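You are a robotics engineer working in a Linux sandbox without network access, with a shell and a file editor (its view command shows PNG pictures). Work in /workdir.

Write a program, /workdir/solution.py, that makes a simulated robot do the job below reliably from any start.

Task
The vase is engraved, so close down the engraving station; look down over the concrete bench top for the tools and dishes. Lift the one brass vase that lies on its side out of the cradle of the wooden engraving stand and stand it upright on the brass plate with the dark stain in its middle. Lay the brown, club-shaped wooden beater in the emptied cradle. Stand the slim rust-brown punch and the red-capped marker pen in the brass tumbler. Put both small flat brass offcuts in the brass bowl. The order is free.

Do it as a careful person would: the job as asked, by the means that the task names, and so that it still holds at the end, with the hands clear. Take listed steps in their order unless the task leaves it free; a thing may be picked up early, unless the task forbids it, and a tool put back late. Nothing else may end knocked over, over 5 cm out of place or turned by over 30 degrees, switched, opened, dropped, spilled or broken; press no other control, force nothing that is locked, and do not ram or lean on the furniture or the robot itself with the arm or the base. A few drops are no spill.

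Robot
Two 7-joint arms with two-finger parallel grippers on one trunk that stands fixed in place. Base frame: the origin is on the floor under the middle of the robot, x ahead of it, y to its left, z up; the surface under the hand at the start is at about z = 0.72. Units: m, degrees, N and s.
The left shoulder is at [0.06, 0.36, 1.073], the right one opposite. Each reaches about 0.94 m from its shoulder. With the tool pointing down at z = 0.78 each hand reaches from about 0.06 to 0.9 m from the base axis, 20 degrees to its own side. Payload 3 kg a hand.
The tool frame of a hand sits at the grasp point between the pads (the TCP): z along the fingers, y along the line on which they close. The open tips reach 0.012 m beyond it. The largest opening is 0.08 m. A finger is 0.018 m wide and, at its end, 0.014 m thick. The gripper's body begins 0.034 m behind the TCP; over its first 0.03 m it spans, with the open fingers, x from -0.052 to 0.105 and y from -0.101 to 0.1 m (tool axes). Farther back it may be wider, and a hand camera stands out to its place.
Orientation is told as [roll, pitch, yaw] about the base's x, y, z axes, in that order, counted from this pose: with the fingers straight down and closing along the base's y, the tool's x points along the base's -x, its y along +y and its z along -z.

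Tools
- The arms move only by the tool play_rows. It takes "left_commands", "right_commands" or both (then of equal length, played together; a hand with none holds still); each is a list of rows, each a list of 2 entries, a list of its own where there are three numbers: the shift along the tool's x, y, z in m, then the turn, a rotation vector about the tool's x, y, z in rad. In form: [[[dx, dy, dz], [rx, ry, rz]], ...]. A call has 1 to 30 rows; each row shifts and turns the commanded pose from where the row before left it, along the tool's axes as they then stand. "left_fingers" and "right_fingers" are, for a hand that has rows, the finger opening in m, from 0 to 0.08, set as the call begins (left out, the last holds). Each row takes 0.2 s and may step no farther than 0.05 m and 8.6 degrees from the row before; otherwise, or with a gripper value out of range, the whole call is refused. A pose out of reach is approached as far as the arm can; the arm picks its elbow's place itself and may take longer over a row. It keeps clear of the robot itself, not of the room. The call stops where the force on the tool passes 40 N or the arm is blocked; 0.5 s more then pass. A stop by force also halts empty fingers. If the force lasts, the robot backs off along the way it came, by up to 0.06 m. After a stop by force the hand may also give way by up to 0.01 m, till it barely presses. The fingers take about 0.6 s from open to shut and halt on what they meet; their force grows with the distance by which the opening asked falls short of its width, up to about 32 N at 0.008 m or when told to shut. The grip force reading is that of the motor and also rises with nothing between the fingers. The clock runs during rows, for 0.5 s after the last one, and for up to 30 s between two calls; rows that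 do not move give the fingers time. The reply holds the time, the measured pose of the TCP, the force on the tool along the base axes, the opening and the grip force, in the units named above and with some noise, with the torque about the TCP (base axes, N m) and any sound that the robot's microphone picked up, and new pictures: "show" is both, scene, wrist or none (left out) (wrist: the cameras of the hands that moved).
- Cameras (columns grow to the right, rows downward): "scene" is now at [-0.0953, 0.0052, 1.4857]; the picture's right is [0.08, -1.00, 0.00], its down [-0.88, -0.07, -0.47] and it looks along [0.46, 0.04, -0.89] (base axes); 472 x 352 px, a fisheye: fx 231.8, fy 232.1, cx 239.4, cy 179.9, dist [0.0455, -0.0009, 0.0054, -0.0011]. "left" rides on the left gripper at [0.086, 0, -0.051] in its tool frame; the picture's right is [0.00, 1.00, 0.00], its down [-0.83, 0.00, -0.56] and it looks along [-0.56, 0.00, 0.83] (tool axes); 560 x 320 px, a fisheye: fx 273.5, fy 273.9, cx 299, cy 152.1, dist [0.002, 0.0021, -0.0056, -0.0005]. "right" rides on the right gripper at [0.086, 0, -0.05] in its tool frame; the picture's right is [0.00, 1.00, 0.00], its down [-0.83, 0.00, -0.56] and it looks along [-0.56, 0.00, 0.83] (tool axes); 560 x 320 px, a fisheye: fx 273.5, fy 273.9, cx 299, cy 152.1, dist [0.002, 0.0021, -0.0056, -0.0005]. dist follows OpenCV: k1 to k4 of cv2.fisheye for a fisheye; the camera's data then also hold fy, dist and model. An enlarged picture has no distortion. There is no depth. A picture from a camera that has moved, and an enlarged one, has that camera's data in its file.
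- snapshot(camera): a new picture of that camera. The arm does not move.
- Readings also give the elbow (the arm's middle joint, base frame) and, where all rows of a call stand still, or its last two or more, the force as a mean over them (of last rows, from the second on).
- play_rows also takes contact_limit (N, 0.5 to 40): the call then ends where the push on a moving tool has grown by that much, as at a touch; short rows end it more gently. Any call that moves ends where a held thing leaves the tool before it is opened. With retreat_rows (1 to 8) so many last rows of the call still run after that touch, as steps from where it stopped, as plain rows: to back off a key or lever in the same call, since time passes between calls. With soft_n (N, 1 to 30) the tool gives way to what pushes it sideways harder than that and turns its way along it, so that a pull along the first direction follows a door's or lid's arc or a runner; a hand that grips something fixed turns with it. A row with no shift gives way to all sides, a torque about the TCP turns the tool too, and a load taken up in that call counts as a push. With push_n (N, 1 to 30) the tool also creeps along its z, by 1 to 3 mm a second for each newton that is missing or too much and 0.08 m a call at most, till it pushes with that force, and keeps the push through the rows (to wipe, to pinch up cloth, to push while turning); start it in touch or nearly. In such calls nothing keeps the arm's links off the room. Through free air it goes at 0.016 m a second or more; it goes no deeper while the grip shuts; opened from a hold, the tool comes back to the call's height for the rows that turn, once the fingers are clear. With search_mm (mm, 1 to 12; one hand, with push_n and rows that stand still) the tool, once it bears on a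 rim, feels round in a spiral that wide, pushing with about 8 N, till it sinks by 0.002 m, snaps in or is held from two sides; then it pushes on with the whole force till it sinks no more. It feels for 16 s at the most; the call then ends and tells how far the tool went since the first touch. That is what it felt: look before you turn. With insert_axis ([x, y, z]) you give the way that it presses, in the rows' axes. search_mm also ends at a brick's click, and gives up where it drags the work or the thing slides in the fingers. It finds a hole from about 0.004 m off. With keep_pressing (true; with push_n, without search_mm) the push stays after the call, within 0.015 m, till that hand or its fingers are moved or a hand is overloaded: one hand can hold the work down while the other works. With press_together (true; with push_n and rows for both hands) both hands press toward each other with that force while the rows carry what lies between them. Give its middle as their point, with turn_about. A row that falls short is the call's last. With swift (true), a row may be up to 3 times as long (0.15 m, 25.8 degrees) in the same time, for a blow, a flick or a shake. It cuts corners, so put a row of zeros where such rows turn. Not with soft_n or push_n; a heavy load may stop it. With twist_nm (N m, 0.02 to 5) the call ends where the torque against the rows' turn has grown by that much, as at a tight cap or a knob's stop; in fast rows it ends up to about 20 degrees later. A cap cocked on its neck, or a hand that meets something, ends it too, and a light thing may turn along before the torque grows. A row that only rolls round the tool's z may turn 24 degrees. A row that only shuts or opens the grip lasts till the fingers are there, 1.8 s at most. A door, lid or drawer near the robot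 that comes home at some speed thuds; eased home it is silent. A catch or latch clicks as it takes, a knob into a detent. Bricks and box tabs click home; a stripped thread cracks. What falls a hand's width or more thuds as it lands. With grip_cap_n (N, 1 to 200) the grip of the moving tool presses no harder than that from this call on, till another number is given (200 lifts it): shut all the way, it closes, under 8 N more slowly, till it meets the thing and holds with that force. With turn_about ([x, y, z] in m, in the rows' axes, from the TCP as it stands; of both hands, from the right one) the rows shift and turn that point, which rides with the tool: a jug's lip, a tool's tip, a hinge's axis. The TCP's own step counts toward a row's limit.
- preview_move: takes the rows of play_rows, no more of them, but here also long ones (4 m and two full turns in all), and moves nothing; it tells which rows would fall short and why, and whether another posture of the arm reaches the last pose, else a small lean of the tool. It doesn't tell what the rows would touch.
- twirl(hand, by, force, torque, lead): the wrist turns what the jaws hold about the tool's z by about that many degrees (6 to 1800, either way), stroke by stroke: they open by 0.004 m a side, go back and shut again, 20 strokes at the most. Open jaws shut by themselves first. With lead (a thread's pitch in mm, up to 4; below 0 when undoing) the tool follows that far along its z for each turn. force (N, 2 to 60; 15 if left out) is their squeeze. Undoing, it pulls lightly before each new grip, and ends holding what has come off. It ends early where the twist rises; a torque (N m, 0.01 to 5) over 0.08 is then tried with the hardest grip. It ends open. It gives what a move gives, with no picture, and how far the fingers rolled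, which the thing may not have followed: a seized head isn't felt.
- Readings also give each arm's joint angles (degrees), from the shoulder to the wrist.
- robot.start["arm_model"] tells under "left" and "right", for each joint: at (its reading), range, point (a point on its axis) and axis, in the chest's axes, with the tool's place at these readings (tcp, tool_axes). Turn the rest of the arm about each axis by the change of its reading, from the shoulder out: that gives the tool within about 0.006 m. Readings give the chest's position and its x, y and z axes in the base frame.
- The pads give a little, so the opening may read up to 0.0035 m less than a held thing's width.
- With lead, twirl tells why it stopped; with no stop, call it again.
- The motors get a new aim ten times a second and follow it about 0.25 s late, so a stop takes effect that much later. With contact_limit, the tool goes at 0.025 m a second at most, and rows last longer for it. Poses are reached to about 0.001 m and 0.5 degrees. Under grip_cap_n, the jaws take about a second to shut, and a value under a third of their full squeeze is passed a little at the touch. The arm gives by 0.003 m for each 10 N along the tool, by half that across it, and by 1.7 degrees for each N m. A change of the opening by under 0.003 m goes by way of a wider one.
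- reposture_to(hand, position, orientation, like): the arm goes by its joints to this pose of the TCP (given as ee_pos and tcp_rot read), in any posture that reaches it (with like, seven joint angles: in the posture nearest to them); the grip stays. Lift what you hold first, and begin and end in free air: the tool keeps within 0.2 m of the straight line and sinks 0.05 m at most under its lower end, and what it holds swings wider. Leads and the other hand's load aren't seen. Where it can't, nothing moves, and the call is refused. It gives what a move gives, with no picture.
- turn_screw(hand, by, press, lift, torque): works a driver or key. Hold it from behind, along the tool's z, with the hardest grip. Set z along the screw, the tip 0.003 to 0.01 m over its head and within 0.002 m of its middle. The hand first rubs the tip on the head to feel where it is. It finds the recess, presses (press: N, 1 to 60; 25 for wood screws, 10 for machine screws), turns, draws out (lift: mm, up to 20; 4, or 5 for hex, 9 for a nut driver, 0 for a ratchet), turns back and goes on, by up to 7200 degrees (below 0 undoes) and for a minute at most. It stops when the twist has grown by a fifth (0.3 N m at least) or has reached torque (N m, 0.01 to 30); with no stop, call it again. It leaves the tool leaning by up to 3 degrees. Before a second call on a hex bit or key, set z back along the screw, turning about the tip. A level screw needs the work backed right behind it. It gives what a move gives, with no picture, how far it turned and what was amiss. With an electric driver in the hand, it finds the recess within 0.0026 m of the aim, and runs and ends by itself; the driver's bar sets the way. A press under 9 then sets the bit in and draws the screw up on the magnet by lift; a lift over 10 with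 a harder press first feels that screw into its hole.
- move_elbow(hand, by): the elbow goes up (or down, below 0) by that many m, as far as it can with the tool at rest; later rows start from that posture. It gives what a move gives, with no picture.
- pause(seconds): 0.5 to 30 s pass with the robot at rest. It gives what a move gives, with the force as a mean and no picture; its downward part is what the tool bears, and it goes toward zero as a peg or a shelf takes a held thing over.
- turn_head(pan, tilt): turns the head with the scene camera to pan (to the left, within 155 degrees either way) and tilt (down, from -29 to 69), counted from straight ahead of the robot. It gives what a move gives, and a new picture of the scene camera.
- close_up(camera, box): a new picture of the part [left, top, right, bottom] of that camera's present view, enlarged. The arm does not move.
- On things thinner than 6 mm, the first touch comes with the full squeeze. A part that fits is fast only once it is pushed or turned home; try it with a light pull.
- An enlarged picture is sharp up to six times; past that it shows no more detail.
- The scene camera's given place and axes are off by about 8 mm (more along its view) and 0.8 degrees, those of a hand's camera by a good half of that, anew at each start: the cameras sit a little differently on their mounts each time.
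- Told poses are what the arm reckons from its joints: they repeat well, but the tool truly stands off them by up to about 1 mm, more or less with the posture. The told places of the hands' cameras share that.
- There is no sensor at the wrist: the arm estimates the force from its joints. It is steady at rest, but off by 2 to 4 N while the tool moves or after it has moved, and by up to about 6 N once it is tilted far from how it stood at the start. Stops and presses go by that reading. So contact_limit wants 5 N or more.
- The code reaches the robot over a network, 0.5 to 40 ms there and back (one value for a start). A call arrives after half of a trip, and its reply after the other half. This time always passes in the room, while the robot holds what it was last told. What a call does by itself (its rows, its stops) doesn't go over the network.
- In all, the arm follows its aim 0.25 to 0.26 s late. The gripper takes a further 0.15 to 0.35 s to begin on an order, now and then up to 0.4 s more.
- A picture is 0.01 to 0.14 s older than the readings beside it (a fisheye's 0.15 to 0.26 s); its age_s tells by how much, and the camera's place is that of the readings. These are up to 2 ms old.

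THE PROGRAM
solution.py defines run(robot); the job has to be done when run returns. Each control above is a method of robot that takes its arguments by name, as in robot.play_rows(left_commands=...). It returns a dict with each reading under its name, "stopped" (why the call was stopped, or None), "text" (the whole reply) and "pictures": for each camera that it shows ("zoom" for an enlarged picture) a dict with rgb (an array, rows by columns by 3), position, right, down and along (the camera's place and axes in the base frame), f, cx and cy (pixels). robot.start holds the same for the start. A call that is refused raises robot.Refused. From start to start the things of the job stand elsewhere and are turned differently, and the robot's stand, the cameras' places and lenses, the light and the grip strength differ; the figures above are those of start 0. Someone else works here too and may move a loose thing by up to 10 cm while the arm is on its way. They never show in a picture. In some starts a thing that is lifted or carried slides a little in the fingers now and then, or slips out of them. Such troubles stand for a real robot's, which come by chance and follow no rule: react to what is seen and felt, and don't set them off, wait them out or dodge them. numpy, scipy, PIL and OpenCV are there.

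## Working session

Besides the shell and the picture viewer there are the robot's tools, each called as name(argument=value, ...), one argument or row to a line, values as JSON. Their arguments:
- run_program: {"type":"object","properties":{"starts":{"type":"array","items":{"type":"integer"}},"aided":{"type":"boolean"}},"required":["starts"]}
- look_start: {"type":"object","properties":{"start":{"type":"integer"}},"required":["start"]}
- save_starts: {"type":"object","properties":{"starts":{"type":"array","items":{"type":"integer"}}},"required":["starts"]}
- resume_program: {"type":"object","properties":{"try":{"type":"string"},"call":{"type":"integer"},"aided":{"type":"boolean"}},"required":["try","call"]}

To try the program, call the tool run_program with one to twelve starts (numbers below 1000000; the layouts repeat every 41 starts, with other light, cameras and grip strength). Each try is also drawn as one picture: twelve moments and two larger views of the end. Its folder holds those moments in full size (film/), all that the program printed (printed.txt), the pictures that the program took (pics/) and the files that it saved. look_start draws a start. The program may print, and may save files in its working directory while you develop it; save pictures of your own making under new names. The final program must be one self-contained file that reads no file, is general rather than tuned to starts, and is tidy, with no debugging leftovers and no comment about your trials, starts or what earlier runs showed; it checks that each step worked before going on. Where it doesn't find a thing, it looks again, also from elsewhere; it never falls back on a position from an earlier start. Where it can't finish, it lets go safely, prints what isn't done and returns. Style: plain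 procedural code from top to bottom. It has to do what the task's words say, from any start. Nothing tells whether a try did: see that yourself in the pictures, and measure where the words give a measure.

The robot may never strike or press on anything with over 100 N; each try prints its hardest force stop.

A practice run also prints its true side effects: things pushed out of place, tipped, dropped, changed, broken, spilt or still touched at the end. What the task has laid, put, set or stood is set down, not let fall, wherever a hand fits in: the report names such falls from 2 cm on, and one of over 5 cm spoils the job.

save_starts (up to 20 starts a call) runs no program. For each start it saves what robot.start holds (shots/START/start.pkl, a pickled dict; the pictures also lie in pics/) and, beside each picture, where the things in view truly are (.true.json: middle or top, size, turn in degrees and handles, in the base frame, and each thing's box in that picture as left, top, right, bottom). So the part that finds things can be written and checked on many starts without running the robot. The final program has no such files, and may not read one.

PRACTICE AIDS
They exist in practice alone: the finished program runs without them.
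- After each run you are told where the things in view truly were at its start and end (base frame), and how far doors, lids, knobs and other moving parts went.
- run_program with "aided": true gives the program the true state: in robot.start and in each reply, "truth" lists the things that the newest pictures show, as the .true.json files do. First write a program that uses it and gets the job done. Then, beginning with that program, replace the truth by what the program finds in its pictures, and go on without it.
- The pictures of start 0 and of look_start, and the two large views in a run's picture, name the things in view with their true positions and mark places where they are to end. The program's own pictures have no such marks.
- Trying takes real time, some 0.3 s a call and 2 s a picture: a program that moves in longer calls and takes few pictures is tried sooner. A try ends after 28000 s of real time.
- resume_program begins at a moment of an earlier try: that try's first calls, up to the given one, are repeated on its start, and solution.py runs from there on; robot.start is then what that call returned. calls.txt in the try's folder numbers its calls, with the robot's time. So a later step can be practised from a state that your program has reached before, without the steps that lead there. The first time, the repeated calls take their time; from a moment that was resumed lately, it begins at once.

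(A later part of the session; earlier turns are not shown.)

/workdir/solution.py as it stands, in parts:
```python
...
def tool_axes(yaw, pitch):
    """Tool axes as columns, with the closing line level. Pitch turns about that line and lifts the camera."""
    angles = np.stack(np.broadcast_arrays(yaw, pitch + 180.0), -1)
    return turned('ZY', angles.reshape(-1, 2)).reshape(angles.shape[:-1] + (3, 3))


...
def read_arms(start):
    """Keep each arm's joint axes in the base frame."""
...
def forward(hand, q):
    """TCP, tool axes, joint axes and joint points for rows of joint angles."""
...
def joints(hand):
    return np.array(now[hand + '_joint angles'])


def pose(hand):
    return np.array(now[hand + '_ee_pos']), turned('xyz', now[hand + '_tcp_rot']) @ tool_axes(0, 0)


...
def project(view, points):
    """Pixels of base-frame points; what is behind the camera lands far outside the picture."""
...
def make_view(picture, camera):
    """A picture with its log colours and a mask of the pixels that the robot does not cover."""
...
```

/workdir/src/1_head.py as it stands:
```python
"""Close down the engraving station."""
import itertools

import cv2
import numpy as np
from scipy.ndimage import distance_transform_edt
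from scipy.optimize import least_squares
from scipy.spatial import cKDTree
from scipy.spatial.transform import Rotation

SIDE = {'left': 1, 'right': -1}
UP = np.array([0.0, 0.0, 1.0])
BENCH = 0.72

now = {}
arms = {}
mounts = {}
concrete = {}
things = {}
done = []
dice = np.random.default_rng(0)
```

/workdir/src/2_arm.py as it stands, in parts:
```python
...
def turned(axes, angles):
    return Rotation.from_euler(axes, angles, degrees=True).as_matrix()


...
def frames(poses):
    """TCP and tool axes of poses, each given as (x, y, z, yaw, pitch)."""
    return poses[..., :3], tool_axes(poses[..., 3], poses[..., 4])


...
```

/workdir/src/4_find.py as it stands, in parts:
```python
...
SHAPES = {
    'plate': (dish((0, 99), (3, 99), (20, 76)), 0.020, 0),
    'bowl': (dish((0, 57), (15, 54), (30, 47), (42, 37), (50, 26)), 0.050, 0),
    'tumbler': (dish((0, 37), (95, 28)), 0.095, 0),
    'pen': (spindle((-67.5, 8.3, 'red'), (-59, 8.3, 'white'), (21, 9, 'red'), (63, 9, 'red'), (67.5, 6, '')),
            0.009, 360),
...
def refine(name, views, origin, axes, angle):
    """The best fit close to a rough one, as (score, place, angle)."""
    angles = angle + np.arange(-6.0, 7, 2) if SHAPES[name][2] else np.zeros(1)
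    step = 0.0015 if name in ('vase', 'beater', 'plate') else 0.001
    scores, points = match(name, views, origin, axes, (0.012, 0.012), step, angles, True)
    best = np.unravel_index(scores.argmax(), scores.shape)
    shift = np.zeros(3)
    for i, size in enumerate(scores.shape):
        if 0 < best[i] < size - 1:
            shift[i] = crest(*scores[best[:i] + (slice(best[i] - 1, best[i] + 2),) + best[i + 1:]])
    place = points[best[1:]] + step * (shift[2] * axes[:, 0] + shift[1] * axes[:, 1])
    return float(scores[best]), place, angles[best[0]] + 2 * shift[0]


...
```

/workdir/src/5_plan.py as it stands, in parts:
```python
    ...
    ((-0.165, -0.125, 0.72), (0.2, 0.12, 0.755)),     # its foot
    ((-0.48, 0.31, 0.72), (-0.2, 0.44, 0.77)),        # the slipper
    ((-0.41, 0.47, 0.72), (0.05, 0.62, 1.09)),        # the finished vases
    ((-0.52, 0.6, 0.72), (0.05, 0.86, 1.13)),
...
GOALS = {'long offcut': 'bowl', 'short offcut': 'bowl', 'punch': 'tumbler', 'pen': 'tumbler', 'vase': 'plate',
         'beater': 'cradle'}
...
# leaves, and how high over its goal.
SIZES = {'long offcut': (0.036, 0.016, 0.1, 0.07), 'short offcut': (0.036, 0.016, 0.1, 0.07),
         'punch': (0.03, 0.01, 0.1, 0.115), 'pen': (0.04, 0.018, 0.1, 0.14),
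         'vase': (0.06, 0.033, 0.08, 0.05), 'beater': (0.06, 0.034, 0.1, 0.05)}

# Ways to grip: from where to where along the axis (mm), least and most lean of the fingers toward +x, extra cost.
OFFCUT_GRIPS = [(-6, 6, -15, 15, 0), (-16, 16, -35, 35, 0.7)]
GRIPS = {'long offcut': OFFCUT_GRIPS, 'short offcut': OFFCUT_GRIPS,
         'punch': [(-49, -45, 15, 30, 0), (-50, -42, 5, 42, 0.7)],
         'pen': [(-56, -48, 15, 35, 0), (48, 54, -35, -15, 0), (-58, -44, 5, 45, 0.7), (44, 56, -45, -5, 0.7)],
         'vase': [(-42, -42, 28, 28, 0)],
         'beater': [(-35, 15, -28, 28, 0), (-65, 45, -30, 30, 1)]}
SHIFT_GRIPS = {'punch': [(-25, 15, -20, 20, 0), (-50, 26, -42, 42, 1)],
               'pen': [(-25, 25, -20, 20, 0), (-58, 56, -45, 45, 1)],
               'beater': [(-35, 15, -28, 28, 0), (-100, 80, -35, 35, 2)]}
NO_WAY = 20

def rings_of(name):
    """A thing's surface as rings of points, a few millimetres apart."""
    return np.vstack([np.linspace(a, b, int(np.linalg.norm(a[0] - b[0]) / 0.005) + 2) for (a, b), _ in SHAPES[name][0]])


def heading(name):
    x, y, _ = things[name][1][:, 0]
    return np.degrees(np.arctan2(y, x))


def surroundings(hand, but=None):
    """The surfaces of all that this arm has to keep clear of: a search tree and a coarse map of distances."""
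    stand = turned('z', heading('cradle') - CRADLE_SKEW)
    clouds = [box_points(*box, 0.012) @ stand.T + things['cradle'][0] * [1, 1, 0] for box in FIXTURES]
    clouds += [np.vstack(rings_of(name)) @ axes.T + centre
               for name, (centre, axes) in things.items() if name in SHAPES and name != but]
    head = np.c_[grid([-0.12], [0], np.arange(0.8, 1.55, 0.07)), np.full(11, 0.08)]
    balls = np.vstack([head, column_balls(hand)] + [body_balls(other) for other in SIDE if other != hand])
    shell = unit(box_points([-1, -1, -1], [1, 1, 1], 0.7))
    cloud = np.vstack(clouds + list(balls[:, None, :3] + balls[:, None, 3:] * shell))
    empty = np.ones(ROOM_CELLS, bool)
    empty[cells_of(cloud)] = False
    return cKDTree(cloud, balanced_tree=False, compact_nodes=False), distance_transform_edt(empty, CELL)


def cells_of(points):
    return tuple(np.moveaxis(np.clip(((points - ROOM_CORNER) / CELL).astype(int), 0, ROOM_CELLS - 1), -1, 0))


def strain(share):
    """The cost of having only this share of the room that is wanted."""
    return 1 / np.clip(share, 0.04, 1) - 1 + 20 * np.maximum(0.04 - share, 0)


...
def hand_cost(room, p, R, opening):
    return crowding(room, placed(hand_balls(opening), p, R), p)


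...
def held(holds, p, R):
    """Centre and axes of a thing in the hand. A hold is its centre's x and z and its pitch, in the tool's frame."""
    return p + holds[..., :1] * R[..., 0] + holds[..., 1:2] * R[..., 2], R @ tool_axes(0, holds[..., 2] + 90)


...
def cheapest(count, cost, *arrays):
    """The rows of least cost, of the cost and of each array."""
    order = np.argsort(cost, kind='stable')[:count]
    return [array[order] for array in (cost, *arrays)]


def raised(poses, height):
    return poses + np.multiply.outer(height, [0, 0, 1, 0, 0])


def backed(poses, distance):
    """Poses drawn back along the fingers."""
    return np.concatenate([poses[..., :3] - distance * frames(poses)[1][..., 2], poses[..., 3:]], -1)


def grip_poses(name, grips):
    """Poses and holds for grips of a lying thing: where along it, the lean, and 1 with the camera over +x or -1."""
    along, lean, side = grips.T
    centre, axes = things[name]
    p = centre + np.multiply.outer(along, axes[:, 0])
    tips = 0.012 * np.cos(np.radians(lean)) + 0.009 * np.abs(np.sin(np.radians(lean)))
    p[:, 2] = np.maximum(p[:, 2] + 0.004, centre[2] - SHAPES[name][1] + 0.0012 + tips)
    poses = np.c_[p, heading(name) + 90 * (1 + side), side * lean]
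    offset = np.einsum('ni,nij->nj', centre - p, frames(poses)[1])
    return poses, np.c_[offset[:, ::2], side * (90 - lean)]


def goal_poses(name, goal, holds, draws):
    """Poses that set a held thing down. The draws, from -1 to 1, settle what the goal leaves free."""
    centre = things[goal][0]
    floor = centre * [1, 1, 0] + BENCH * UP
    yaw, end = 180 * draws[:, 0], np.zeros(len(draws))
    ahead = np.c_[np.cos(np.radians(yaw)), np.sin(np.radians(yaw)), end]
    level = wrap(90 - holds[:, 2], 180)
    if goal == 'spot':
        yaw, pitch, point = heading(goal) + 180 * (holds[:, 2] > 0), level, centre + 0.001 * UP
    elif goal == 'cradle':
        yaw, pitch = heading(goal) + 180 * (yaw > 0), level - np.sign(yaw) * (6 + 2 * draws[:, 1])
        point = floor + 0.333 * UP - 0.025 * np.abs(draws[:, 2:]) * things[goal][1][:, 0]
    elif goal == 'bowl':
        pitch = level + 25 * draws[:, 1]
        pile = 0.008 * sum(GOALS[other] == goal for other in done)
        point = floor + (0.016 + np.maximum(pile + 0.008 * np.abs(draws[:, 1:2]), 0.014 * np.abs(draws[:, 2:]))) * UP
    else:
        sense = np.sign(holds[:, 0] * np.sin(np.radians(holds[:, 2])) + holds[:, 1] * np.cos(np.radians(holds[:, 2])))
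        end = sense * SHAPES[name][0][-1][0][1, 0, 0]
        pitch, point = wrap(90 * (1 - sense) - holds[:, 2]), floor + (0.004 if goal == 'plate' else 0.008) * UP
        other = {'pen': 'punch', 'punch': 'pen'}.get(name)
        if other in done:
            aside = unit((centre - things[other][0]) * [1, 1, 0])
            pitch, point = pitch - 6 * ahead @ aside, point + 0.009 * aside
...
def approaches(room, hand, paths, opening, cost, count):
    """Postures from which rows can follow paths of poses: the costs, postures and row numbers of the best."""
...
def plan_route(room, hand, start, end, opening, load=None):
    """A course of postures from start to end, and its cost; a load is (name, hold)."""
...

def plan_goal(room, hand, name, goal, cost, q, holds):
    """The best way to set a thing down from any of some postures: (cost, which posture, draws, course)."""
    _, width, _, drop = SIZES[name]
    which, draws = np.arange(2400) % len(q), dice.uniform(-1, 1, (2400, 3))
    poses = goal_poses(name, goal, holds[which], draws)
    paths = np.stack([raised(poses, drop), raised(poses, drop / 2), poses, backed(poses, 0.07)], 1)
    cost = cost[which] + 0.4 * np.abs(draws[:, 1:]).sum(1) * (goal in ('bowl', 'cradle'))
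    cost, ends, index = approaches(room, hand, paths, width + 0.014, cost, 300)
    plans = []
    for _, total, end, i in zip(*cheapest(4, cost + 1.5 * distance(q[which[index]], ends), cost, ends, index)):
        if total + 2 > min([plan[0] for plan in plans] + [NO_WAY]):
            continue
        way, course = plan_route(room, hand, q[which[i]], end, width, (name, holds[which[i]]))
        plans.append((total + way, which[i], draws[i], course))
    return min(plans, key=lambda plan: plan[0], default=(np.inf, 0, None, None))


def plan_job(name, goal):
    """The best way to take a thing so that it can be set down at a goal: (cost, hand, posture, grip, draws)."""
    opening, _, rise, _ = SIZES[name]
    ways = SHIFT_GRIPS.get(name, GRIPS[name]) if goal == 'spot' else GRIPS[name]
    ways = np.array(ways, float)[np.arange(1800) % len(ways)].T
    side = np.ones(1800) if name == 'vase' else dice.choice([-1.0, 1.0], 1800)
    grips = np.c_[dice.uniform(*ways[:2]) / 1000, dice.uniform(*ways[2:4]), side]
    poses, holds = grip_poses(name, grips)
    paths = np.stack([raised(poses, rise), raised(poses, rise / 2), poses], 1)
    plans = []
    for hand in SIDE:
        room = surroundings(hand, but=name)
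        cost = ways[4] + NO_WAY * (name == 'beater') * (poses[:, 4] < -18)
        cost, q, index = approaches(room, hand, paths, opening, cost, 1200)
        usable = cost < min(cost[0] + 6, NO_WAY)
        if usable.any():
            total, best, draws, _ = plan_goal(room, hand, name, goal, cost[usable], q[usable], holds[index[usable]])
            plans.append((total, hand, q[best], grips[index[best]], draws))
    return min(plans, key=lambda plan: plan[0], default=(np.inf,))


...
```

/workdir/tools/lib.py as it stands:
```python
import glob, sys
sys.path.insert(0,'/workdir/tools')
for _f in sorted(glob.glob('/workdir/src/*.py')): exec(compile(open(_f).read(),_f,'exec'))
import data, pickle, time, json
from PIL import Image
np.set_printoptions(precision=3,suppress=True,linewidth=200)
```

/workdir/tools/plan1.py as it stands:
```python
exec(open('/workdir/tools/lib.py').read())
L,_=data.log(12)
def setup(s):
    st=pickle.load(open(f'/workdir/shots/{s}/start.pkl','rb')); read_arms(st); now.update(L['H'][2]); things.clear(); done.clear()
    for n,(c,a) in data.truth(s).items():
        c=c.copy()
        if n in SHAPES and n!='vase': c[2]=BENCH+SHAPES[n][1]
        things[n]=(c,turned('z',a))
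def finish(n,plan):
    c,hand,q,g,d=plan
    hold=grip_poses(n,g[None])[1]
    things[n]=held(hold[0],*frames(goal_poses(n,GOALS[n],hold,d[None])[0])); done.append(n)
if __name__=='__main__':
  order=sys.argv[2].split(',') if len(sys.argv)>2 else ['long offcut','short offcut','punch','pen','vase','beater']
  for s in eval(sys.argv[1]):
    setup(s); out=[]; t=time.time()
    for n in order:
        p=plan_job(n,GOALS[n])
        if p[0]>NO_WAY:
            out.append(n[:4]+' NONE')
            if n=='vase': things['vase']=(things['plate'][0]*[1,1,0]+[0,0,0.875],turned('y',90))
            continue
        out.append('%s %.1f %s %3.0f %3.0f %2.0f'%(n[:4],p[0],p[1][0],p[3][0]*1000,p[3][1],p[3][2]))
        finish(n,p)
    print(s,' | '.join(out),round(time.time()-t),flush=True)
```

```bash
cd /workdir; python3 - <<'E'
s=open('src/5_plan.py').read()
s=s.replace('''def goal_poses(name, goal, holds, draws):
    """Poses that set a held thing down. The draws, from -1 to 1, settle what the goal leaves free."""
    centre = things[goal][0]
''','''def goal_poses(name, spot, holds, draws):
    """Poses that set a held thing down on a spot or else at its goal. Draws, from -1 to 1, settle what is free."""
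    goal = GOALS[name]
    centre, axes = spot or things[goal]
''')
s=s.replace('''    if goal == 'spot':
        yaw, pitch, point = heading(goal) + 180''','''    if spot:
        yaw, pitch, point = heading(axes) + 180''')
s=s.replace("yaw, pitch = heading(goal) + 180","yaw, pitch = heading(axes) + 180").replace("* things[goal][1][:, 0]","* axes[:, 0]")
s=s.replace('''def heading(name):
    x, y, _ = things[name][1][:, 0]
    return np.degrees(np.arctan2(y, x))''','''def heading(axes):
    return np.degrees(np.arctan2(axes[1, 0], axes[0, 0]))''')
s=s.replace("heading('cradle')","heading(things['cradle'][1])").replace("heading(name) + 90","heading(axes) + 90")
s=s.replace("def plan_goal(room, hand, name, goal,","def plan_goal(room, hand, name, spot,").replace("goal_poses(name, goal, holds[which], draws)","goal_poses(name, spot, holds[which], draws)").replace("(goal in ('bowl', 'cradle'))","(GOALS[name] in ('bowl', 'cradle'))")
a=s.index('def plan_job')
s=s[:a]+'''def plan_job(name, spot=None):
    """The best way to take a thing so that it can be set down on the spot or else at its goal."""
    opening, _, rise, _ = SIZES[name]
    ways = SHIFT_GRIPS.get(name, GRIPS[name]) if spot else GRIPS[name]
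    ways = np.array(ways, float)[np.arange(1800) % len(ways)].T
    side = np.ones(1800) if name == 'vase' else dice.choice([-1.0, 1.0], 1800)
    grips = np.c_[dice.uniform(*ways[:2]) / 1000, dice.uniform(*ways[2:4]), side]
    poses, holds = grip_poses(name, grips)
    paths = np.stack([raised(poses, rise), raised(poses, rise / 2), poses], 1)
    plan = dict(cost=np.inf)
    for hand in SIDE:
        room = surroundings(hand, but=name)
        cost = ways[4] + NO_WAY * (name == 'beater') * (poses[:, 4] < -18)
        cost, q, index = approaches(room, hand, paths, opening, cost, 1200)
        usable = cost < min(cost[0] + 6, NO_WAY)
        if usable.any():
            total, best, _, _ = plan_goal(room, hand, name, spot, cost[usable], q[usable], holds[index[usable]])
            if total < plan['cost']:
                plan = dict(cost=total, name=name, spot=spot, hand=hand, posture=q[best], grip=grips[index[best]])
    return plan


def cheaper(plan, other):
    return other if other['cost'] < plan['cost'] else plan


def plan_shift(name):
    """The best way to lay a thing on a free spot from which its goal can be reached, costed with that second move."""
    coarse = surroundings('left', but=name)[1]
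    lying, best = things[name], dict(cost=np.inf)
    spots = things['cradle'][0] * [1, 1, 0] + dice.uniform([-0.53, -0.45, 0], [-0.22, 0.24, 0], (1500, 3))
    spots[:, 2] = BENCH + SHAPES[name][1]
    axes = turned('z', dice.uniform(-180, 180, (1500, 1)))
    ends = spots[:, None] + np.linspace(-1, 1, 5)[:, None] * axes[:, None, :, 0] * rings_of(name)[-1, 0, 0]
    cost = strain(coarse[cells_of(ends)].min(1) / 0.06) + strain(coarse[cells_of(ends + 0.1 * UP)].min(1) / 0.14)
    cost += 2 * np.linalg.norm(spots - lying[0], axis=1) + np.abs(spots[:, 1]) + dice.uniform(0, 0.7, 1500)
    cost += 30 * np.maximum(things['cradle'][0][0] - 0.55 - ends[..., 0].min(1), 0)
    for tried, spot in enumerate(zip(*cheapest(10, cost, spots, axes)[1:])):
        things[name] = spot
        onward = plan_job(name)['cost']
        things[name] = lying
        if onward < min(NO_WAY, best['cost']):
            plan = plan_job(name, spot)
            best = cheaper(best, dict(plan, cost=plan['cost'] + onward - 1))
        if best['cost'] < 4 + tried:
            break
    return best


def choose(names):
    """The next move: the first easy one in the order given, or else the least hard."""
    best = dict(cost=np.inf)
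    for name in names:
        best = cheaper(best, plan_job(name))
        if best['cost'] > 6.5:
            best = cheaper(best, plan_shift(name))
        if best['cost'] < 9:
            break
    return best
'''
open('src/5_plan.py','w').write(s)
E
cat > tools/plan3.py <<'E'
import sys; A=sys.argv[:]; sys.argv=['x','[]']
exec(open('/workdir/tools/plan1.py').read().split("if __name__")[0])
for s in eval(A[1]):
    setup(s); out=[]; t=time.time()
    for k in range(12):
        todo=[n for n in GOALS if n not in done and (n!='beater' or 'vase' in done)]
        if not todo: break
        m=choose(todo)
        if m['cost']>NO_WAY: out.append('STUCK '+str(todo)); break
        n,g,hand=m['name'],m['grip'],m['hand']
        hold=grip_poses(n,g[None])[1]
        c,_,d,_=plan_goal(surroundings(hand,n),hand,n,m['spot'],np.zeros(1),m['posture'][None],hold)
        if c>NO_WAY: out.append('NOGOAL '+n); break
        things[n]=held(hold[0],*frames(goal_poses(n,m['spot'],hold,d[None])[0]))
        if not m['spot']: done.append(n)
        out.append('%s%s %.1f %s %3.0f %3.0f %2.0f'%(n[:4],'>SPOT' if m['spot'] else '',m['cost'],hand[0],g[0]*1000,g[1],g[2]))
    print(s,' | '.join(out),round(time.time()-t),flush=True)
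E
(OMP_NUM_THREADS=1 timeout 570 python3 tools/plan3.py "[0,1,3,6,9,15,18,12,14]" > /tmp/a.txt 2>&1 &  OMP_NUM_THREADS=1 timeout 570 python3 tools/plan3.py "[27,30,39,40,8,10,5,35,20]" > /tmp/b.txt 2>&1; wait); cat /tmp/a.txt /tmp/b.txt
```

```text
0 long 1.0 l  -2   1 -1 | shor 2.2 l   2  12  1 | punc>SPOT 0.8 r   5  11  1 | punc 1.2 r -46  15  1 | pen 3.7 r  47  -5  1 | vase 2.2 l -42  28  1 | beat 5.8 l  14 -11  1 36
1 long 1.3 l  -2  10 -1 | shor 5.4 l -14  34  1 | punc>SPOT 1.4 r  -5 -16 -1 | punc 1.5 l -49  22 -1 | pen 1.4 r  52 -16  1 | vase 3.8 l -42  28  1 | beat 3.5 l -28 -24 -1 33
3 long 4.3 l  14 -35 -1 | shor 1.7 l  -3  -9  1 | punc>SPOT 3.1 r  21 -41 -1 | punc 1.1 l -45  20 -1 | pen 1.7 l  49 -35 -1 | vase 1.7 r -42  28  1 | beat 2.0 r -28  24  1 33
6 long 1.3 l   4 -12 -1 | shor 1.9 l   1 -10 -1 | punc>SPOT 2.3 r  13 -17 -1 | punc 1.2 l -46  22 -1 | pen 3.8 r -51   9  1 | vase 6.0 l -42  28  1 | beat 2.2 l -32 -19 -1 35
9 long 1.0 l   5  -8 -1 | shor 1.3 l  -0   3  1 | punc>SPOT 5.4 r -46 -19  1 | punc 1.5 r -47  16  1 | pen 1.5 r  49 -15  1 | vase 2.4 l -42  28  1 | beat 2.4 l -13 -14 -1 32
15 long 1.2 l   4 -11 -1 | shor 1.8 l   4 -10 -1 | punc>SPOT 2.1 r  14 -18  1 | punc 1.7 r -47  21 -1 | pen 3.2 l  52 -21 -1 | vase 2.4 l -42  28  1 | beat 3.6 l -15  22  1 24
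18 long 1.5 l  -3   8 -1 | shor 1.5 l  -2   8 -1 | punc>SPOT 2.4 l  19 -40 -1 | punc 1.2 r -46  30  1 | pen 4.1 r -47   7 -1 | vase 3.0 l -42  28  1 | beat 2.9 l -27 -22 -1 33
12 long 1.9 l  -5  14  1 | shor 1.5 l  -0  12  1 | punc 2.1 r -49  25 -1 | pen 1.3 r  51 -27 -1 | vase 3.5 l -42  28  1 | beat>SPOT 8.2 l   4  -0  1 | beat 2.8 l   9 -26 -1 63
14 long 4.1 l -15  17  1 | shor 1.3 l  -6   4 -1 | punc 2.2 r -48   8  1 | pen 1.4 r -49  18 -1 | vase 4.0 l -42  28  1 | beat>SPOT 7.5 r -81  26  1 | beat 2.5 l  13 -26 -1 83
27 long 1.4 l  -1  -9 -1 | shor 2.1 r  -1   2 -1 | punc>SPOT 1.3 r   5  -6  1 | punc 1.7 r -49  26  1 | pen>SPOT 5.7 l  -4  18  1 | pen 1.5 r  54 -17 -1 | vase 5.0 l -42  28  1 | beat>SPOT 8.4 l -97  32  1 | beat 2.9 l -18  27  1 123
30 long 5.4 l  -8  26  1 | shor 1.7 l  -5 -15  1 | punc>SPOT 1.4 r   3 -12  1 | punc 1.6 l -47  19  1 | pen 1.7 r  53 -33 -1 | vase 1.7 r -42  28  1 | beat 3.8 l  22 -30 -1 37
39 long 2.6 l  10 -32 -1 | shor 1.6 l   5  10  1 | punc>SPOT 1.2 r  11 -11  1 | punc 1.4 l -46  18  1 | pen 1.2 r -51  17 -1 | vase 3.9 l -42  28  1 | beat 3.9 l   3 -16 -1 29
40 shor 2.0 r   4  14 -1 | punc>SPOT 2.5 r  13 -14  1 | punc 2.1 l -47  29  1 | pen 4.1 l -45   7 -1 | vase 2.3 l -42  28  1 | beat 3.6 l  12  11  1 | STUCK ['long offcut'] 203
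8 long 1.6 r   1  15  1 | shor 1.7 l  -3  11 -1 | punc>SPOT 1.6 r   1   4  1 | punc 2.1 l -49   9 -1 | pen 1.9 r  54 -30 -1 | vase 2.5 l -42  28  1 | beat>SPOT 6.3 l  48   6 -1 | beat 3.0 l -28  23  1 59
10 long 1.5 l   6 -11  1 | shor 1.8 l  -3  14  1 | punc>SPOT 1.1 r   2  13  1 | punc 1.4 r -47  18  1 | pen 2.3 r -46  10 -1 | vase 3.7 l -42  28  1 | beat 5.4 l  -7  -6 -1 26
5 shor 3.7 l  -4  -0 -1 | long 8.4 l -15  32  1 | punc 3.3 r -50  37  1 | pen 1.3 r  53 -15  1 | vase 1.8 r -42  28  1 | beat 3.4 r  13 -25 -1 70
```

```bash
cd /workdir; python3 - <<'E'
s=open('src/5_plan.py').read()
s=s.replace('''    ((-0.48, 0.31, 0.72), (-0.2, 0.44, 0.77)),        # the slipper
''','''    ((-0.47, 0.32, 0.72), (-0.21, 0.44, 0.75)),       # the slipper
    ((-0.39, 0.35, 0.72), (-0.23, 0.44, 0.77)),       # its straps
''')
a=s.index('# Ways to grip'); b=s.index('NO_WAY = 20')
s=s[:a]+'''# Ways to grip: from where to where along the axis (mm), the least and most lean of the fingers toward +x,
# how far askew they may come, and an extra cost.
OFFCUT_GRIPS = [(-6, 6, -15, 15, 0, 0), (-15, 15, -35, 35, 0, 0.7), (-12, 12, -35, 35, 28, 1.5)]
GRIPS = {'long offcut': OFFCUT_GRIPS, 'short offcut': OFFCUT_GRIPS,
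         'punch': [(-49, -45, 15, 30, 0, 0), (-50, -42, 5, 42, 0, 0.7)],
         'pen': [(-56, -48, 15, 35, 0, 0), (48, 54, -35, -15, 0, 0),
                 (-58, -44, 5, 45, 0, 0.7), (44, 56, -45, -5, 0, 0.7)],
         'vase': [(-42, -42, 28, 28, 0, 0)],
         'beater': [(-35, 15, -28, 28, 0, 0), (-65, 45, -30, 30, 0, 1)]}
SHIFT_GRIPS = {'punch': [(-25, 15, -20, 20, 0, 0), (-50, 26, -42, 42, 0, 1)],
               'pen': [(-25, 25, -20, 20, 0, 0), (-58, 56, -45, 45, 0, 1)],
               'beater': [(-35, 15, -28, 28, 0, 0), (-100, 80, -35, 35, 0, 2)]}
'''+s[b:]
s=s.replace('''    """Poses and holds for grips of a lying thing: where along it, the lean, and 1 with the camera over +x or -1."""
    along, lean, side = grips.T''','''    """Poses and holds for grips of a lying thing: place along it, lean, skew, and the camera's side (1 for +x)."""
    along, lean, skew, side = grips.T''')
s=s.replace('''    return poses, np.c_[offset''','''    poses[:, 3] += skew
    return poses, np.c_[offset''')
s=s.replace("dice.uniform(*ways[2:4]), side]","dice.uniform(*ways[2:4]), dice.uniform(-ways[4], ways[4]), side]").replace("cost = ways[4] + NO_WAY","cost = ways[5] + NO_WAY")
s=s.replace("(0.036, 0.016,","(0.038, 0.016,")
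open('src/5_plan.py','w').write(s)
s=open('src/1_head.py').read()
s=s.replace("mounts = {}\n","lenses = {}\nmounts = {}\nspots = []\n").replace("things = {}\n","things = {}\nrests = {}\n")
open('src/1_head.py','w').write(s)
E
cat > src/6_move.py <<'E'


# -------------------------------------------------------------------- moving

def call(control, **arguments):
    """Use one of the robot's controls and keep its readings."""
    reply = control(**arguments)
    now.update(reply)
    return reply


def rows_to(hand, target, count):
    """So many equal rows from where the tool is to a pose."""
    (p, R), (goal, goal_axes) = pose(hand), frames(np.asarray(target, float))
    turn = Rotation.from_matrix(R.T @ goal_axes).as_rotvec() / count
    return [[((goal - p) @ R @ Rotation.from_rotvec(i * turn).as_matrix() / count).tolist(), turn.tolist()]
            for i in range(count)]


def apart(hand, target):
    """How far the tool is from a pose, in metres and degrees."""
    (p, R), (goal, goal_axes) = pose(hand), frames(np.asarray(target, float))
    return np.linalg.norm(goal - p), np.degrees(Rotation.from_matrix(R.T @ goal_axes).magnitude())


def glide(robot, hand, target, step=0.015, **options):
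    """Move straight to a pose; tell why the move was stopped, if it was."""
    way, turn = apart(hand, target)
    rows = rows_to(hand, target, int(max(way / step, turn / 5)) + 1)
    for first in range(0, len(rows), 30):
        if call(robot.play_rows, **{hand + '_commands': rows[first:first + 30]}, **options)['stopped']:
            break
    return now['stopped']


def reach(robot, hand, target, **options):
    """Move straight to a pose through free air."""
    stopped = glide(robot, hand, target, **options)
    if stopped or apart(hand, target)[0] > 0.008:
        raise RuntimeError(stopped or f'the {hand} arm fell short')


def set_fingers(robot, hand, opening, rows=5):
    call(robot.play_rows, **{hand + '_commands': [[[0, 0, 0], [0, 0, 0]]] * rows, hand + '_fingers': opening})


def travel(robot, hand, course):
    """Take an arm along a course of postures, in hops that are nearly straight for both joints and tool."""
    p, R, _, _ = forward(hand, course)
    first = 0
    while first < len(course) - 1:
        last = first + 1
        for end in range(last + 1, len(course)):
            line = np.linspace(course[first], course[end], end - first + 1)
            chord = np.linspace(p[first], p[end], end - first + 1)
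            if np.abs(line - course[first:end + 1]).max() > 2.5 or np.abs(chord - p[first:end + 1]).max() > 0.04:
                break
            last = end
        orientation = Rotation.from_matrix(R[last] @ tool_axes(0, 0)).as_euler('xyz', degrees=True)
        call(robot.reposture_to, hand=hand, position=p[last].tolist(), orientation=orientation.tolist(),
             like=course[last].tolist())
        if now['stopped'] or np.abs(joints(hand) - course[last]).max() > 20:
            raise RuntimeError(now['stopped'] or f'the {hand} arm left its course')
        first = last


def go_to(robot, hand, posture):
    """Take an empty hand to a posture."""
    if np.abs(joints(hand) - posture).max() < 4:
        return
    room = surroundings(hand)
    for _ in range(3):
        cost, course = plan_route(room, hand, joints(hand), posture, now[hand + '_width'])
        if cost < NO_WAY / 2:
            return travel(robot, hand, course)
    raise RuntimeError(f'no free way for the {hand} arm')


def move_both(robot, left_pose):
    """Take the left hand to a pose high over the bench, and the right hand to its mirror image."""
    targets = {hand: np.multiply(left_pose, [1, side, 1, side, 1]) for hand, side in SIDE.items()}
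    count = int(max(np.max(np.divide(apart(hand, targets[hand]), (0.03, 6))) for hand in SIDE)) + 1
    rows = {hand: rows_to(hand, targets[hand], count) + [[[0, 0, 0], [0, 0, 0]]] * 2 for hand in SIDE}
    for first in range(0, count + 2, 30):
        call(robot.play_rows, **{hand + '_commands': rows[hand][first:first + 30] for hand in SIDE})
E
cat > src/7_look.py <<'E'


# ------------------------------------------------------------------- looking

def note_lens(camera, picture):
    """Keep a camera's data; for a hand's camera, in the frame of its tool."""
    p, R = pose(camera) if camera in SIDE else (np.zeros(3), np.eye(3))
    lenses[camera] = dict(picture, camera=camera, position=(picture['position'] - p) @ R,
                          **{axis: picture[axis] @ R for axis in ('right', 'down', 'along')})


def zoom(robot, camera, box):
    return make_view(call(robot.close_up, camera=camera, box=[int(edge) for edge in box])['pictures']['zoom'], camera)


def look(robot, point, radius, cameras=('scene', 'left', 'right')):
    """Views of what is around a point, from each camera that faces it."""
    call(robot.pause, seconds=0.5)
    views = []
    for camera in cameras:
        lens = lenses[camera]
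        p, R = pose(camera) if camera in SIDE else (np.zeros(3), np.eye(3))
        sight = dict(lens, position=p + R @ lens['position'],
                     **{axis: R @ lens[axis] for axis in ('right', 'down', 'along')})
        size = np.array(lens['rgb'].shape[1::-1])
        middle, half = project(sight, point), lens['f'] * radius / np.linalg.norm(point - sight['position'])
        if (middle < -half / 2).any() or (middle > size + half / 2).any():
            continue
        if half > 130:
            views.append(make_view(call(robot.snapshot, camera=camera)['pictures'][camera], camera))
        else:
            middle = np.clip(middle, half, size - half)
            views.append(zoom(robot, camera, [*(middle - half), *(middle + half)]))
    return views


def first_views(robot):
    """Look down over the bench with both hands, then from both sides and with the head; the hands stay there."""
    move_both(robot, [0.45, 0.3, 1.22, 0, 34])
    above = [zoom(robot, hand, [149, 2, 449, 302]) for hand in SIDE]
    move_both(robot, [0.33, 0.62, 1.25, -72, -3])
    rests.update({hand: joints(hand) for hand in SIDE})
    beside = [zoom(robot, hand, [189, 22, 409, 242]) for hand in SIDE]
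    note_lens('scene', call(robot.turn_head, pan=0, tilt=48)['pictures']['scene'])
    return above + [zoom(robot, 'scene', [139, 70, 339, 270])] + beside
E
cat > src/8_job.py <<'E'


# ------------------------------------------------------------------- the job

def check_grip(name, hand):
    width = SIZES[name][1]
    if not 0.5 * width < now[hand + '_width'] < width + 0.01:
        raise RuntimeError(f'the {name} is not in the fingers')


def take(robot, plan):
    """Look at a thing from close by, grip it and lift it. Give its hold, or None if the plan no longer fits."""
    name, hand = plan['name'], plan['hand']
    opening, _, rise, _ = SIZES[name]
    planned = grip_poses(name, plan['grip'][None])[0][0]
    cost = hand_cost(surroundings(hand, but=name), *frames(planned), opening)
    set_fingers(robot, hand, opening, rows=1)
    go_to(robot, hand, plan['posture'])
    check_around(robot, name)
    (target,), (hold,) = grip_poses(name, plan['grip'][None])
    way, turn = apart(hand, raised(target, rise))
    if way > 0.02 or turn > 12 or hand_cost(surroundings(hand, but=name), *frames(target), opening) > 2 * cost + 2:
        return None
    reach(robot, hand, raised(target, rise * 0.8))
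    glide(robot, hand, raised(target, 0.008), contact_limit=8)
    if not now['stopped']:
        glide(robot, hand, target, step=0.003, contact_limit=8)
    if apart(hand, target)[0] > 0.006:
        raise RuntimeError(f'the hand did not get down to the {name}')
    set_fingers(robot, hand, 0, rows=6)
    check_grip(name, hand)
    reach(robot, hand, raised(target, 0.015), step=0.005)
    reach(robot, hand, raised(target, rise))
    check_grip(name, hand)
    return hold


def bring(robot, name, hand, hold, spot):
    """Carry a thing over its goal, look at both, and give the pose that sets it down."""
    _, width, _, drop = SIZES[name]
    for _ in range(5):
        room = surroundings(hand, but=name)
        cost, _, draws, course = plan_goal(room, hand, name, spot, np.zeros(1), joints(hand)[None], hold[None])
        if cost > NO_WAY:
            break
        travel(robot, hand, course)
        check_grip(name, hand)
        hold = check_goal(robot, name, hand, hold, spot)
        target = goal_poses(name, spot, hold[None], draws[None])[0]
        way, turn = apart(hand, raised(target, drop))
        if way < 0.03 and turn < 15 and hand_cost(surroundings(hand, but=name), *frames(target), width) < NO_WAY:
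            return target, hold
    raise RuntimeError(f'no way to set the {name} down')


def set_down(robot, name, hand, hold, spot):
    """Lower a thing till it touches, let go and draw back."""
    target, hold = bring(robot, name, hand, hold, spot)
    _, width, _, drop = SIZES[name]
    reach(robot, hand, raised(target, drop))
    glide(robot, hand, raised(target, 0.012), contact_limit=6)
    if not now['stopped']:
        depth = 0 if GOALS[name] == 'bowl' and not spot else 0.015
        glide(robot, hand, raised(target, -depth), step=0.0012, contact_limit=5)
    check_grip(name, hand)
    target[2], short = pose(hand)[0][2], pose(hand)[0][2] - target[2]
    if short > 0.02:
        raise RuntimeError(f'the {name} met something on its way down')
    things[name] = held(hold, *pose(hand))
    set_fingers(robot, hand, width + (0.024 if width > 0.03 else 0.011))
    if not spot:
        done.append(name)
    reach(robot, hand, backed(target, 0.07), step=0.01)


def run(robot):
    now.update(robot.start)
    read_arms(robot.start)
    for hand in SIDE:
        note_lens(hand, robot.start['pictures'][hand])
    survey(robot, first_views(robot))
    for _ in range(20):
        names = [name for name in GOALS if name not in done and (name != 'beater' or 'vase' in done)]
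        plan = choose(names)
        if plan['cost'] > NO_WAY:
            break
        name, hand = plan['name'], plan['hand']
        for other in SIDE:
            if other != hand:
                go_to(robot, other, rests[other])
        hold = take(robot, plan)
        if hold is not None:
            set_down(robot, name, hand, hold, plan['spot'])
    for hand in SIDE:
        go_to(robot, hand, rests[hand])
E
cat > dev/truth1.py <<'E'


# ---- dev: truth-driven perception + logging
import pickle, time
KEYS={'unfinished brass vase':'vase','tarnished brass plate':'plate','wooden beater':'beater','marker pen':'pen','brass tumbler':'tumbler','engraving punch':'punch','brass bowl':'bowl','stand cradle':'cradle'}
TRUE={}; LOG=[]; _call=call
def say(*a): print('%.0f'%now['t'],*[np.round(x,3).tolist() if isinstance(x,(np.ndarray,float)) else x for x in a],flush=True)
def call(control,**a):
    r=_call(control,**a); seen={}
    for t in r.get('truth') or []:
        k=KEYS.get(t['name'])
        if t['name']=='brass offcut': k='long offcut' if t['size'][0]>0.05 else 'short offcut'
        if k: seen[k]=t
    TRUE.update(seen)
    LOG.append((control.__name__,a,{k:v for k,v in r.items() if k not in('text','truth')},seen))
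    if r['stopped']: say('STOP',r['stopped'][:90])
    return r
def true_pose(k):
    t=TRUE[k]; c=np.array(t.get('centre',t.get('top')))
    if k in('plate','bowl','tumbler'): c[2]=BENCH+SHAPES[k][1]
    if k.endswith('offcut'): c[2]+=0.002
    return c,turned('z',t['yaw']+(90 if k in('vase','cradle') else 0))
def mark(*a): LOG.append(('mark',a,dict(things),list(done)))
def use_truth(skip=()):
    for k in TRUE:
        if k not in done and k not in skip:
            new=true_pose(k)
            if k in things and np.linalg.norm(new[0]-things[k][0])>0.01: say('MOVED',k,things[k][0],new[0])
            things[k]=new
def survey(robot,views):
    mark('survey'); look(robot,np.array([0.83,0.18,1.05]),0.3,['scene']); use_truth(); mark('end')
def check_around(robot,name):
    mark('around',name); look(robot,things[name][0],0.2); use_truth(); mark('end'); say('take',name)
def check_goal(robot,name,hand,hold,spot):
    c=held(hold,*pose(hand))[0]; mark('goal',name,hand,hold,spot)
    look(robot,(c+(spot or things[GOALS[name]])[0])/2,0.2); use_truth([name]); mark('end')
    p,R=pose(hand); t=TRUE[name]; e=(np.array(t['centre'])-c)@R
    say('hold',name,hand,hold,'err',e*1000,'tilt',t['tilt'],'w',now[hand+'_width'])
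    return hold
_set_down=set_down
def set_down(robot,name,hand,hold,spot):
    _set_down(robot,name,hand,hold,spot)
    mark('after',name); look(robot,things[name][0],0.2); mark('end'); t=TRUE[name]
    say('placed',name,'spot' if spot else '',np.array(t['centre']),'exp',things[name][0],'tilt',t['tilt'],'goal',things[GOALS[name]][0])
    if spot: use_truth()
_run=run
def run(robot):
    w=time.time()
    try: _run(robot)
    finally:
        pickle.dump((robot.start,LOG),open('log.pkl','wb')); say('real',time.time()-w,done)
E
cat src/*.py dev/truth1.py > solution.py
```

```text
(no output)
```

run_program(
  starts=[2],
  aided=true,
)

```text
start 2: the program crashed; ended at 78 s after 74 calls; force stops 0; side effects: offcut is still touched; picture: runs/011_start2/film.png
truly, at the start (base frame, m): unfinished brass vase middle [0.777, 0.111, 1.067], turned -77.0 degrees; tarnished brass plate middle [0.546, -0.15, 0.73], turned -95.0 degrees; wooden beater middle [0.43, 0.29, 0.736], turned 0.0 degrees; stand cradle top [0.777, 0.11, 1.03], turned -77.0 degrees; marker pen middle [0.268, 0.191, 0.729], turned -48.0 degrees; brass tumbler middle [0.463, 0.062, 0.768], turned -146.0 degrees; engraving stand middle [0.782, 0.107, 0.889], turned -90.0 degrees; engraving punch middle [0.291, 0.058, 0.724], turned -91.0 degrees; brass offcut middle [0.306, -0.181, 0.724], turned -69.0 degrees; brass bowl middle [0.305, -0.346, 0.745], turned -157.0 degrees; brass offcut middle [0.361, -0.481, 0.724], turned 81.0 degrees; rail nut middle [0.734, 0.03, 1.019], turned to 0.0 degrees (shut 0.0, open 1440.0)
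truly, at the end (base frame, m): unfinished brass vase middle [0.777, 0.111, 1.067], turned -77.0 degrees; tarnished brass plate middle [0.546, -0.15, 0.73], turned -95.0 degrees; wooden beater middle [0.43, 0.29, 0.736], turned 0.0 degrees; stand cradle top [0.777, 0.11, 1.03], turned -77.0 degrees; marker pen middle [0.268, 0.191, 0.729], turned -48.0 degrees; brass tumbler middle [0.463, 0.062, 0.768], turned -146.0 degrees; engraving stand middle [0.782, 0.107, 0.889], turned -90.0 degrees; engraving punch middle [0.291, 0.058, 0.724], turned -91.0 degrees; brass offcut middle [0.303, -0.346, 0.813], turned 177.0 degrees; brass bowl middle [0.305, -0.346, 0.745], turned -157.0 degrees; brass offcut middle [0.307, -0.346, 0.731], turned -173.0 degrees; empty sachet middle [0.512, -0.497, 0.721], its own corners [[0.512, -0.459, 0.722], [0.505, -0.54, 0.721], [0.549, -0.489, 0.72], [0.549, -0.489, 0.72]], 100% lying open; torn sachet corner middle [0.588, -0.45, 0.721], its own corners [[0.573, -0.442, 0.721], [0.582, -0.461, 0.72], [0.6, -0.461, 0.721], [0.597, -0.436, 0.721]], 100% lying open; finished brass vase middle [0.437, 0.631, 0.878], turned -65.0 degrees
truly, parts that move: rail nut turns from 0 (shut) to 1440 (open) degrees: 0 at the start, 0 to 0 on the way, 0 at the end
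17 take long offcut
32 hold long offcut right [0.0, 0.012, 58.41] err [-2.149, 0.39, 3.099] tilt 5 w 0.015
43 placed long offcut  [0.307, -0.346, 0.731] exp [0.305, -0.346, 0.75] tilt 6 goal [0.305, -0.346, 0.77]
51 take short offcut
66 hold short offcut right [0.002, 0.013, 57.026] err [0.38, 0.196, 3.075] tilt 1 w 0.015
69 hold short offcut right [0.002, 0.013, 57.026] err [0.486, 0.449, 2.64] tilt 6 w 0.015
72 hold short offcut right [0.002, 0.013, 57.026] err [0.772, 0.175, 2.319] tilt 0 w 0.015
75 hold short offcut right [0.002, 0.013, 57.026] err [0.585, 0.372, 3.213] tilt 7 w 0.015
78 hold short offcut right [0.002, 0.013, 57.026] err [0.51, 0.268, 3.123] tilt 6 w 0.015
78 real 171.361 ['long offcut']
Traceback (most recent call last):
  File "solution.py", line 1040, in run
    try: _run(robot)
         ~~~~^^^^^^^
  File "solution.py", line 989, in run
    set_down(robot, name, hand, hold, plan['spot'])
    ~~~~~~~~^^^^^^^^^^^^^^^^^^^^^^^^^^^^^^^^^^^^^^^
  File "solution.py", line 1033, in set_down
    _set_down(robot,name,hand,hold,spot)
    ~~~~~~~~~^^^^^^^^^^^^^^^^^^^^^^^^^^^
  File "solution.py", line 954, in set_down
    target, hold = bring(robot, name, hand, hold, spot)
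                   ~~~~~^^^^^^^^^^^^^^^^^^^^^^^^^^^^^^^
  File "solution.py", line 949, in bring
    raise RuntimeError(f'no way to set the {name} down')
RuntimeError: no way to set the short offcut down
```

```bash
cd /workdir; python3 - <<'E'
s=open('src/8_job.py').read()
s=s.replace('''    things[name] = held(hold, *pose(hand))
''','''    things[name] = held(hold, *pose(hand))
    if GOALS[name] == 'bowl' and not spot:
        things[name][0][2] = BENCH + 0.013
''')
s=s.replace("*frames(target), width) < NO_WAY","*frames(target), width + 0.014) < NO_WAY")
open('src/8_job.py','w').write(s)
s=open('src/5_plan.py').read()
s=s.replace("0.014 * np.abs(draws[:, 2:])","0.012 * np.abs(draws[:, 2:])")
open('src/5_plan.py','w').write(s)
E
wc -l src/*; cat src/*.py dev/truth1.py > solution.py
```

```text
   24 src/1_head.py
  156 src/2_arm.py
  122 src/3_cam.py
  168 src/4_find.py
  296 src/5_plan.py
   85 src/6_move.py
   45 src/7_look.py
   97 src/8_job.py
  993 total
```

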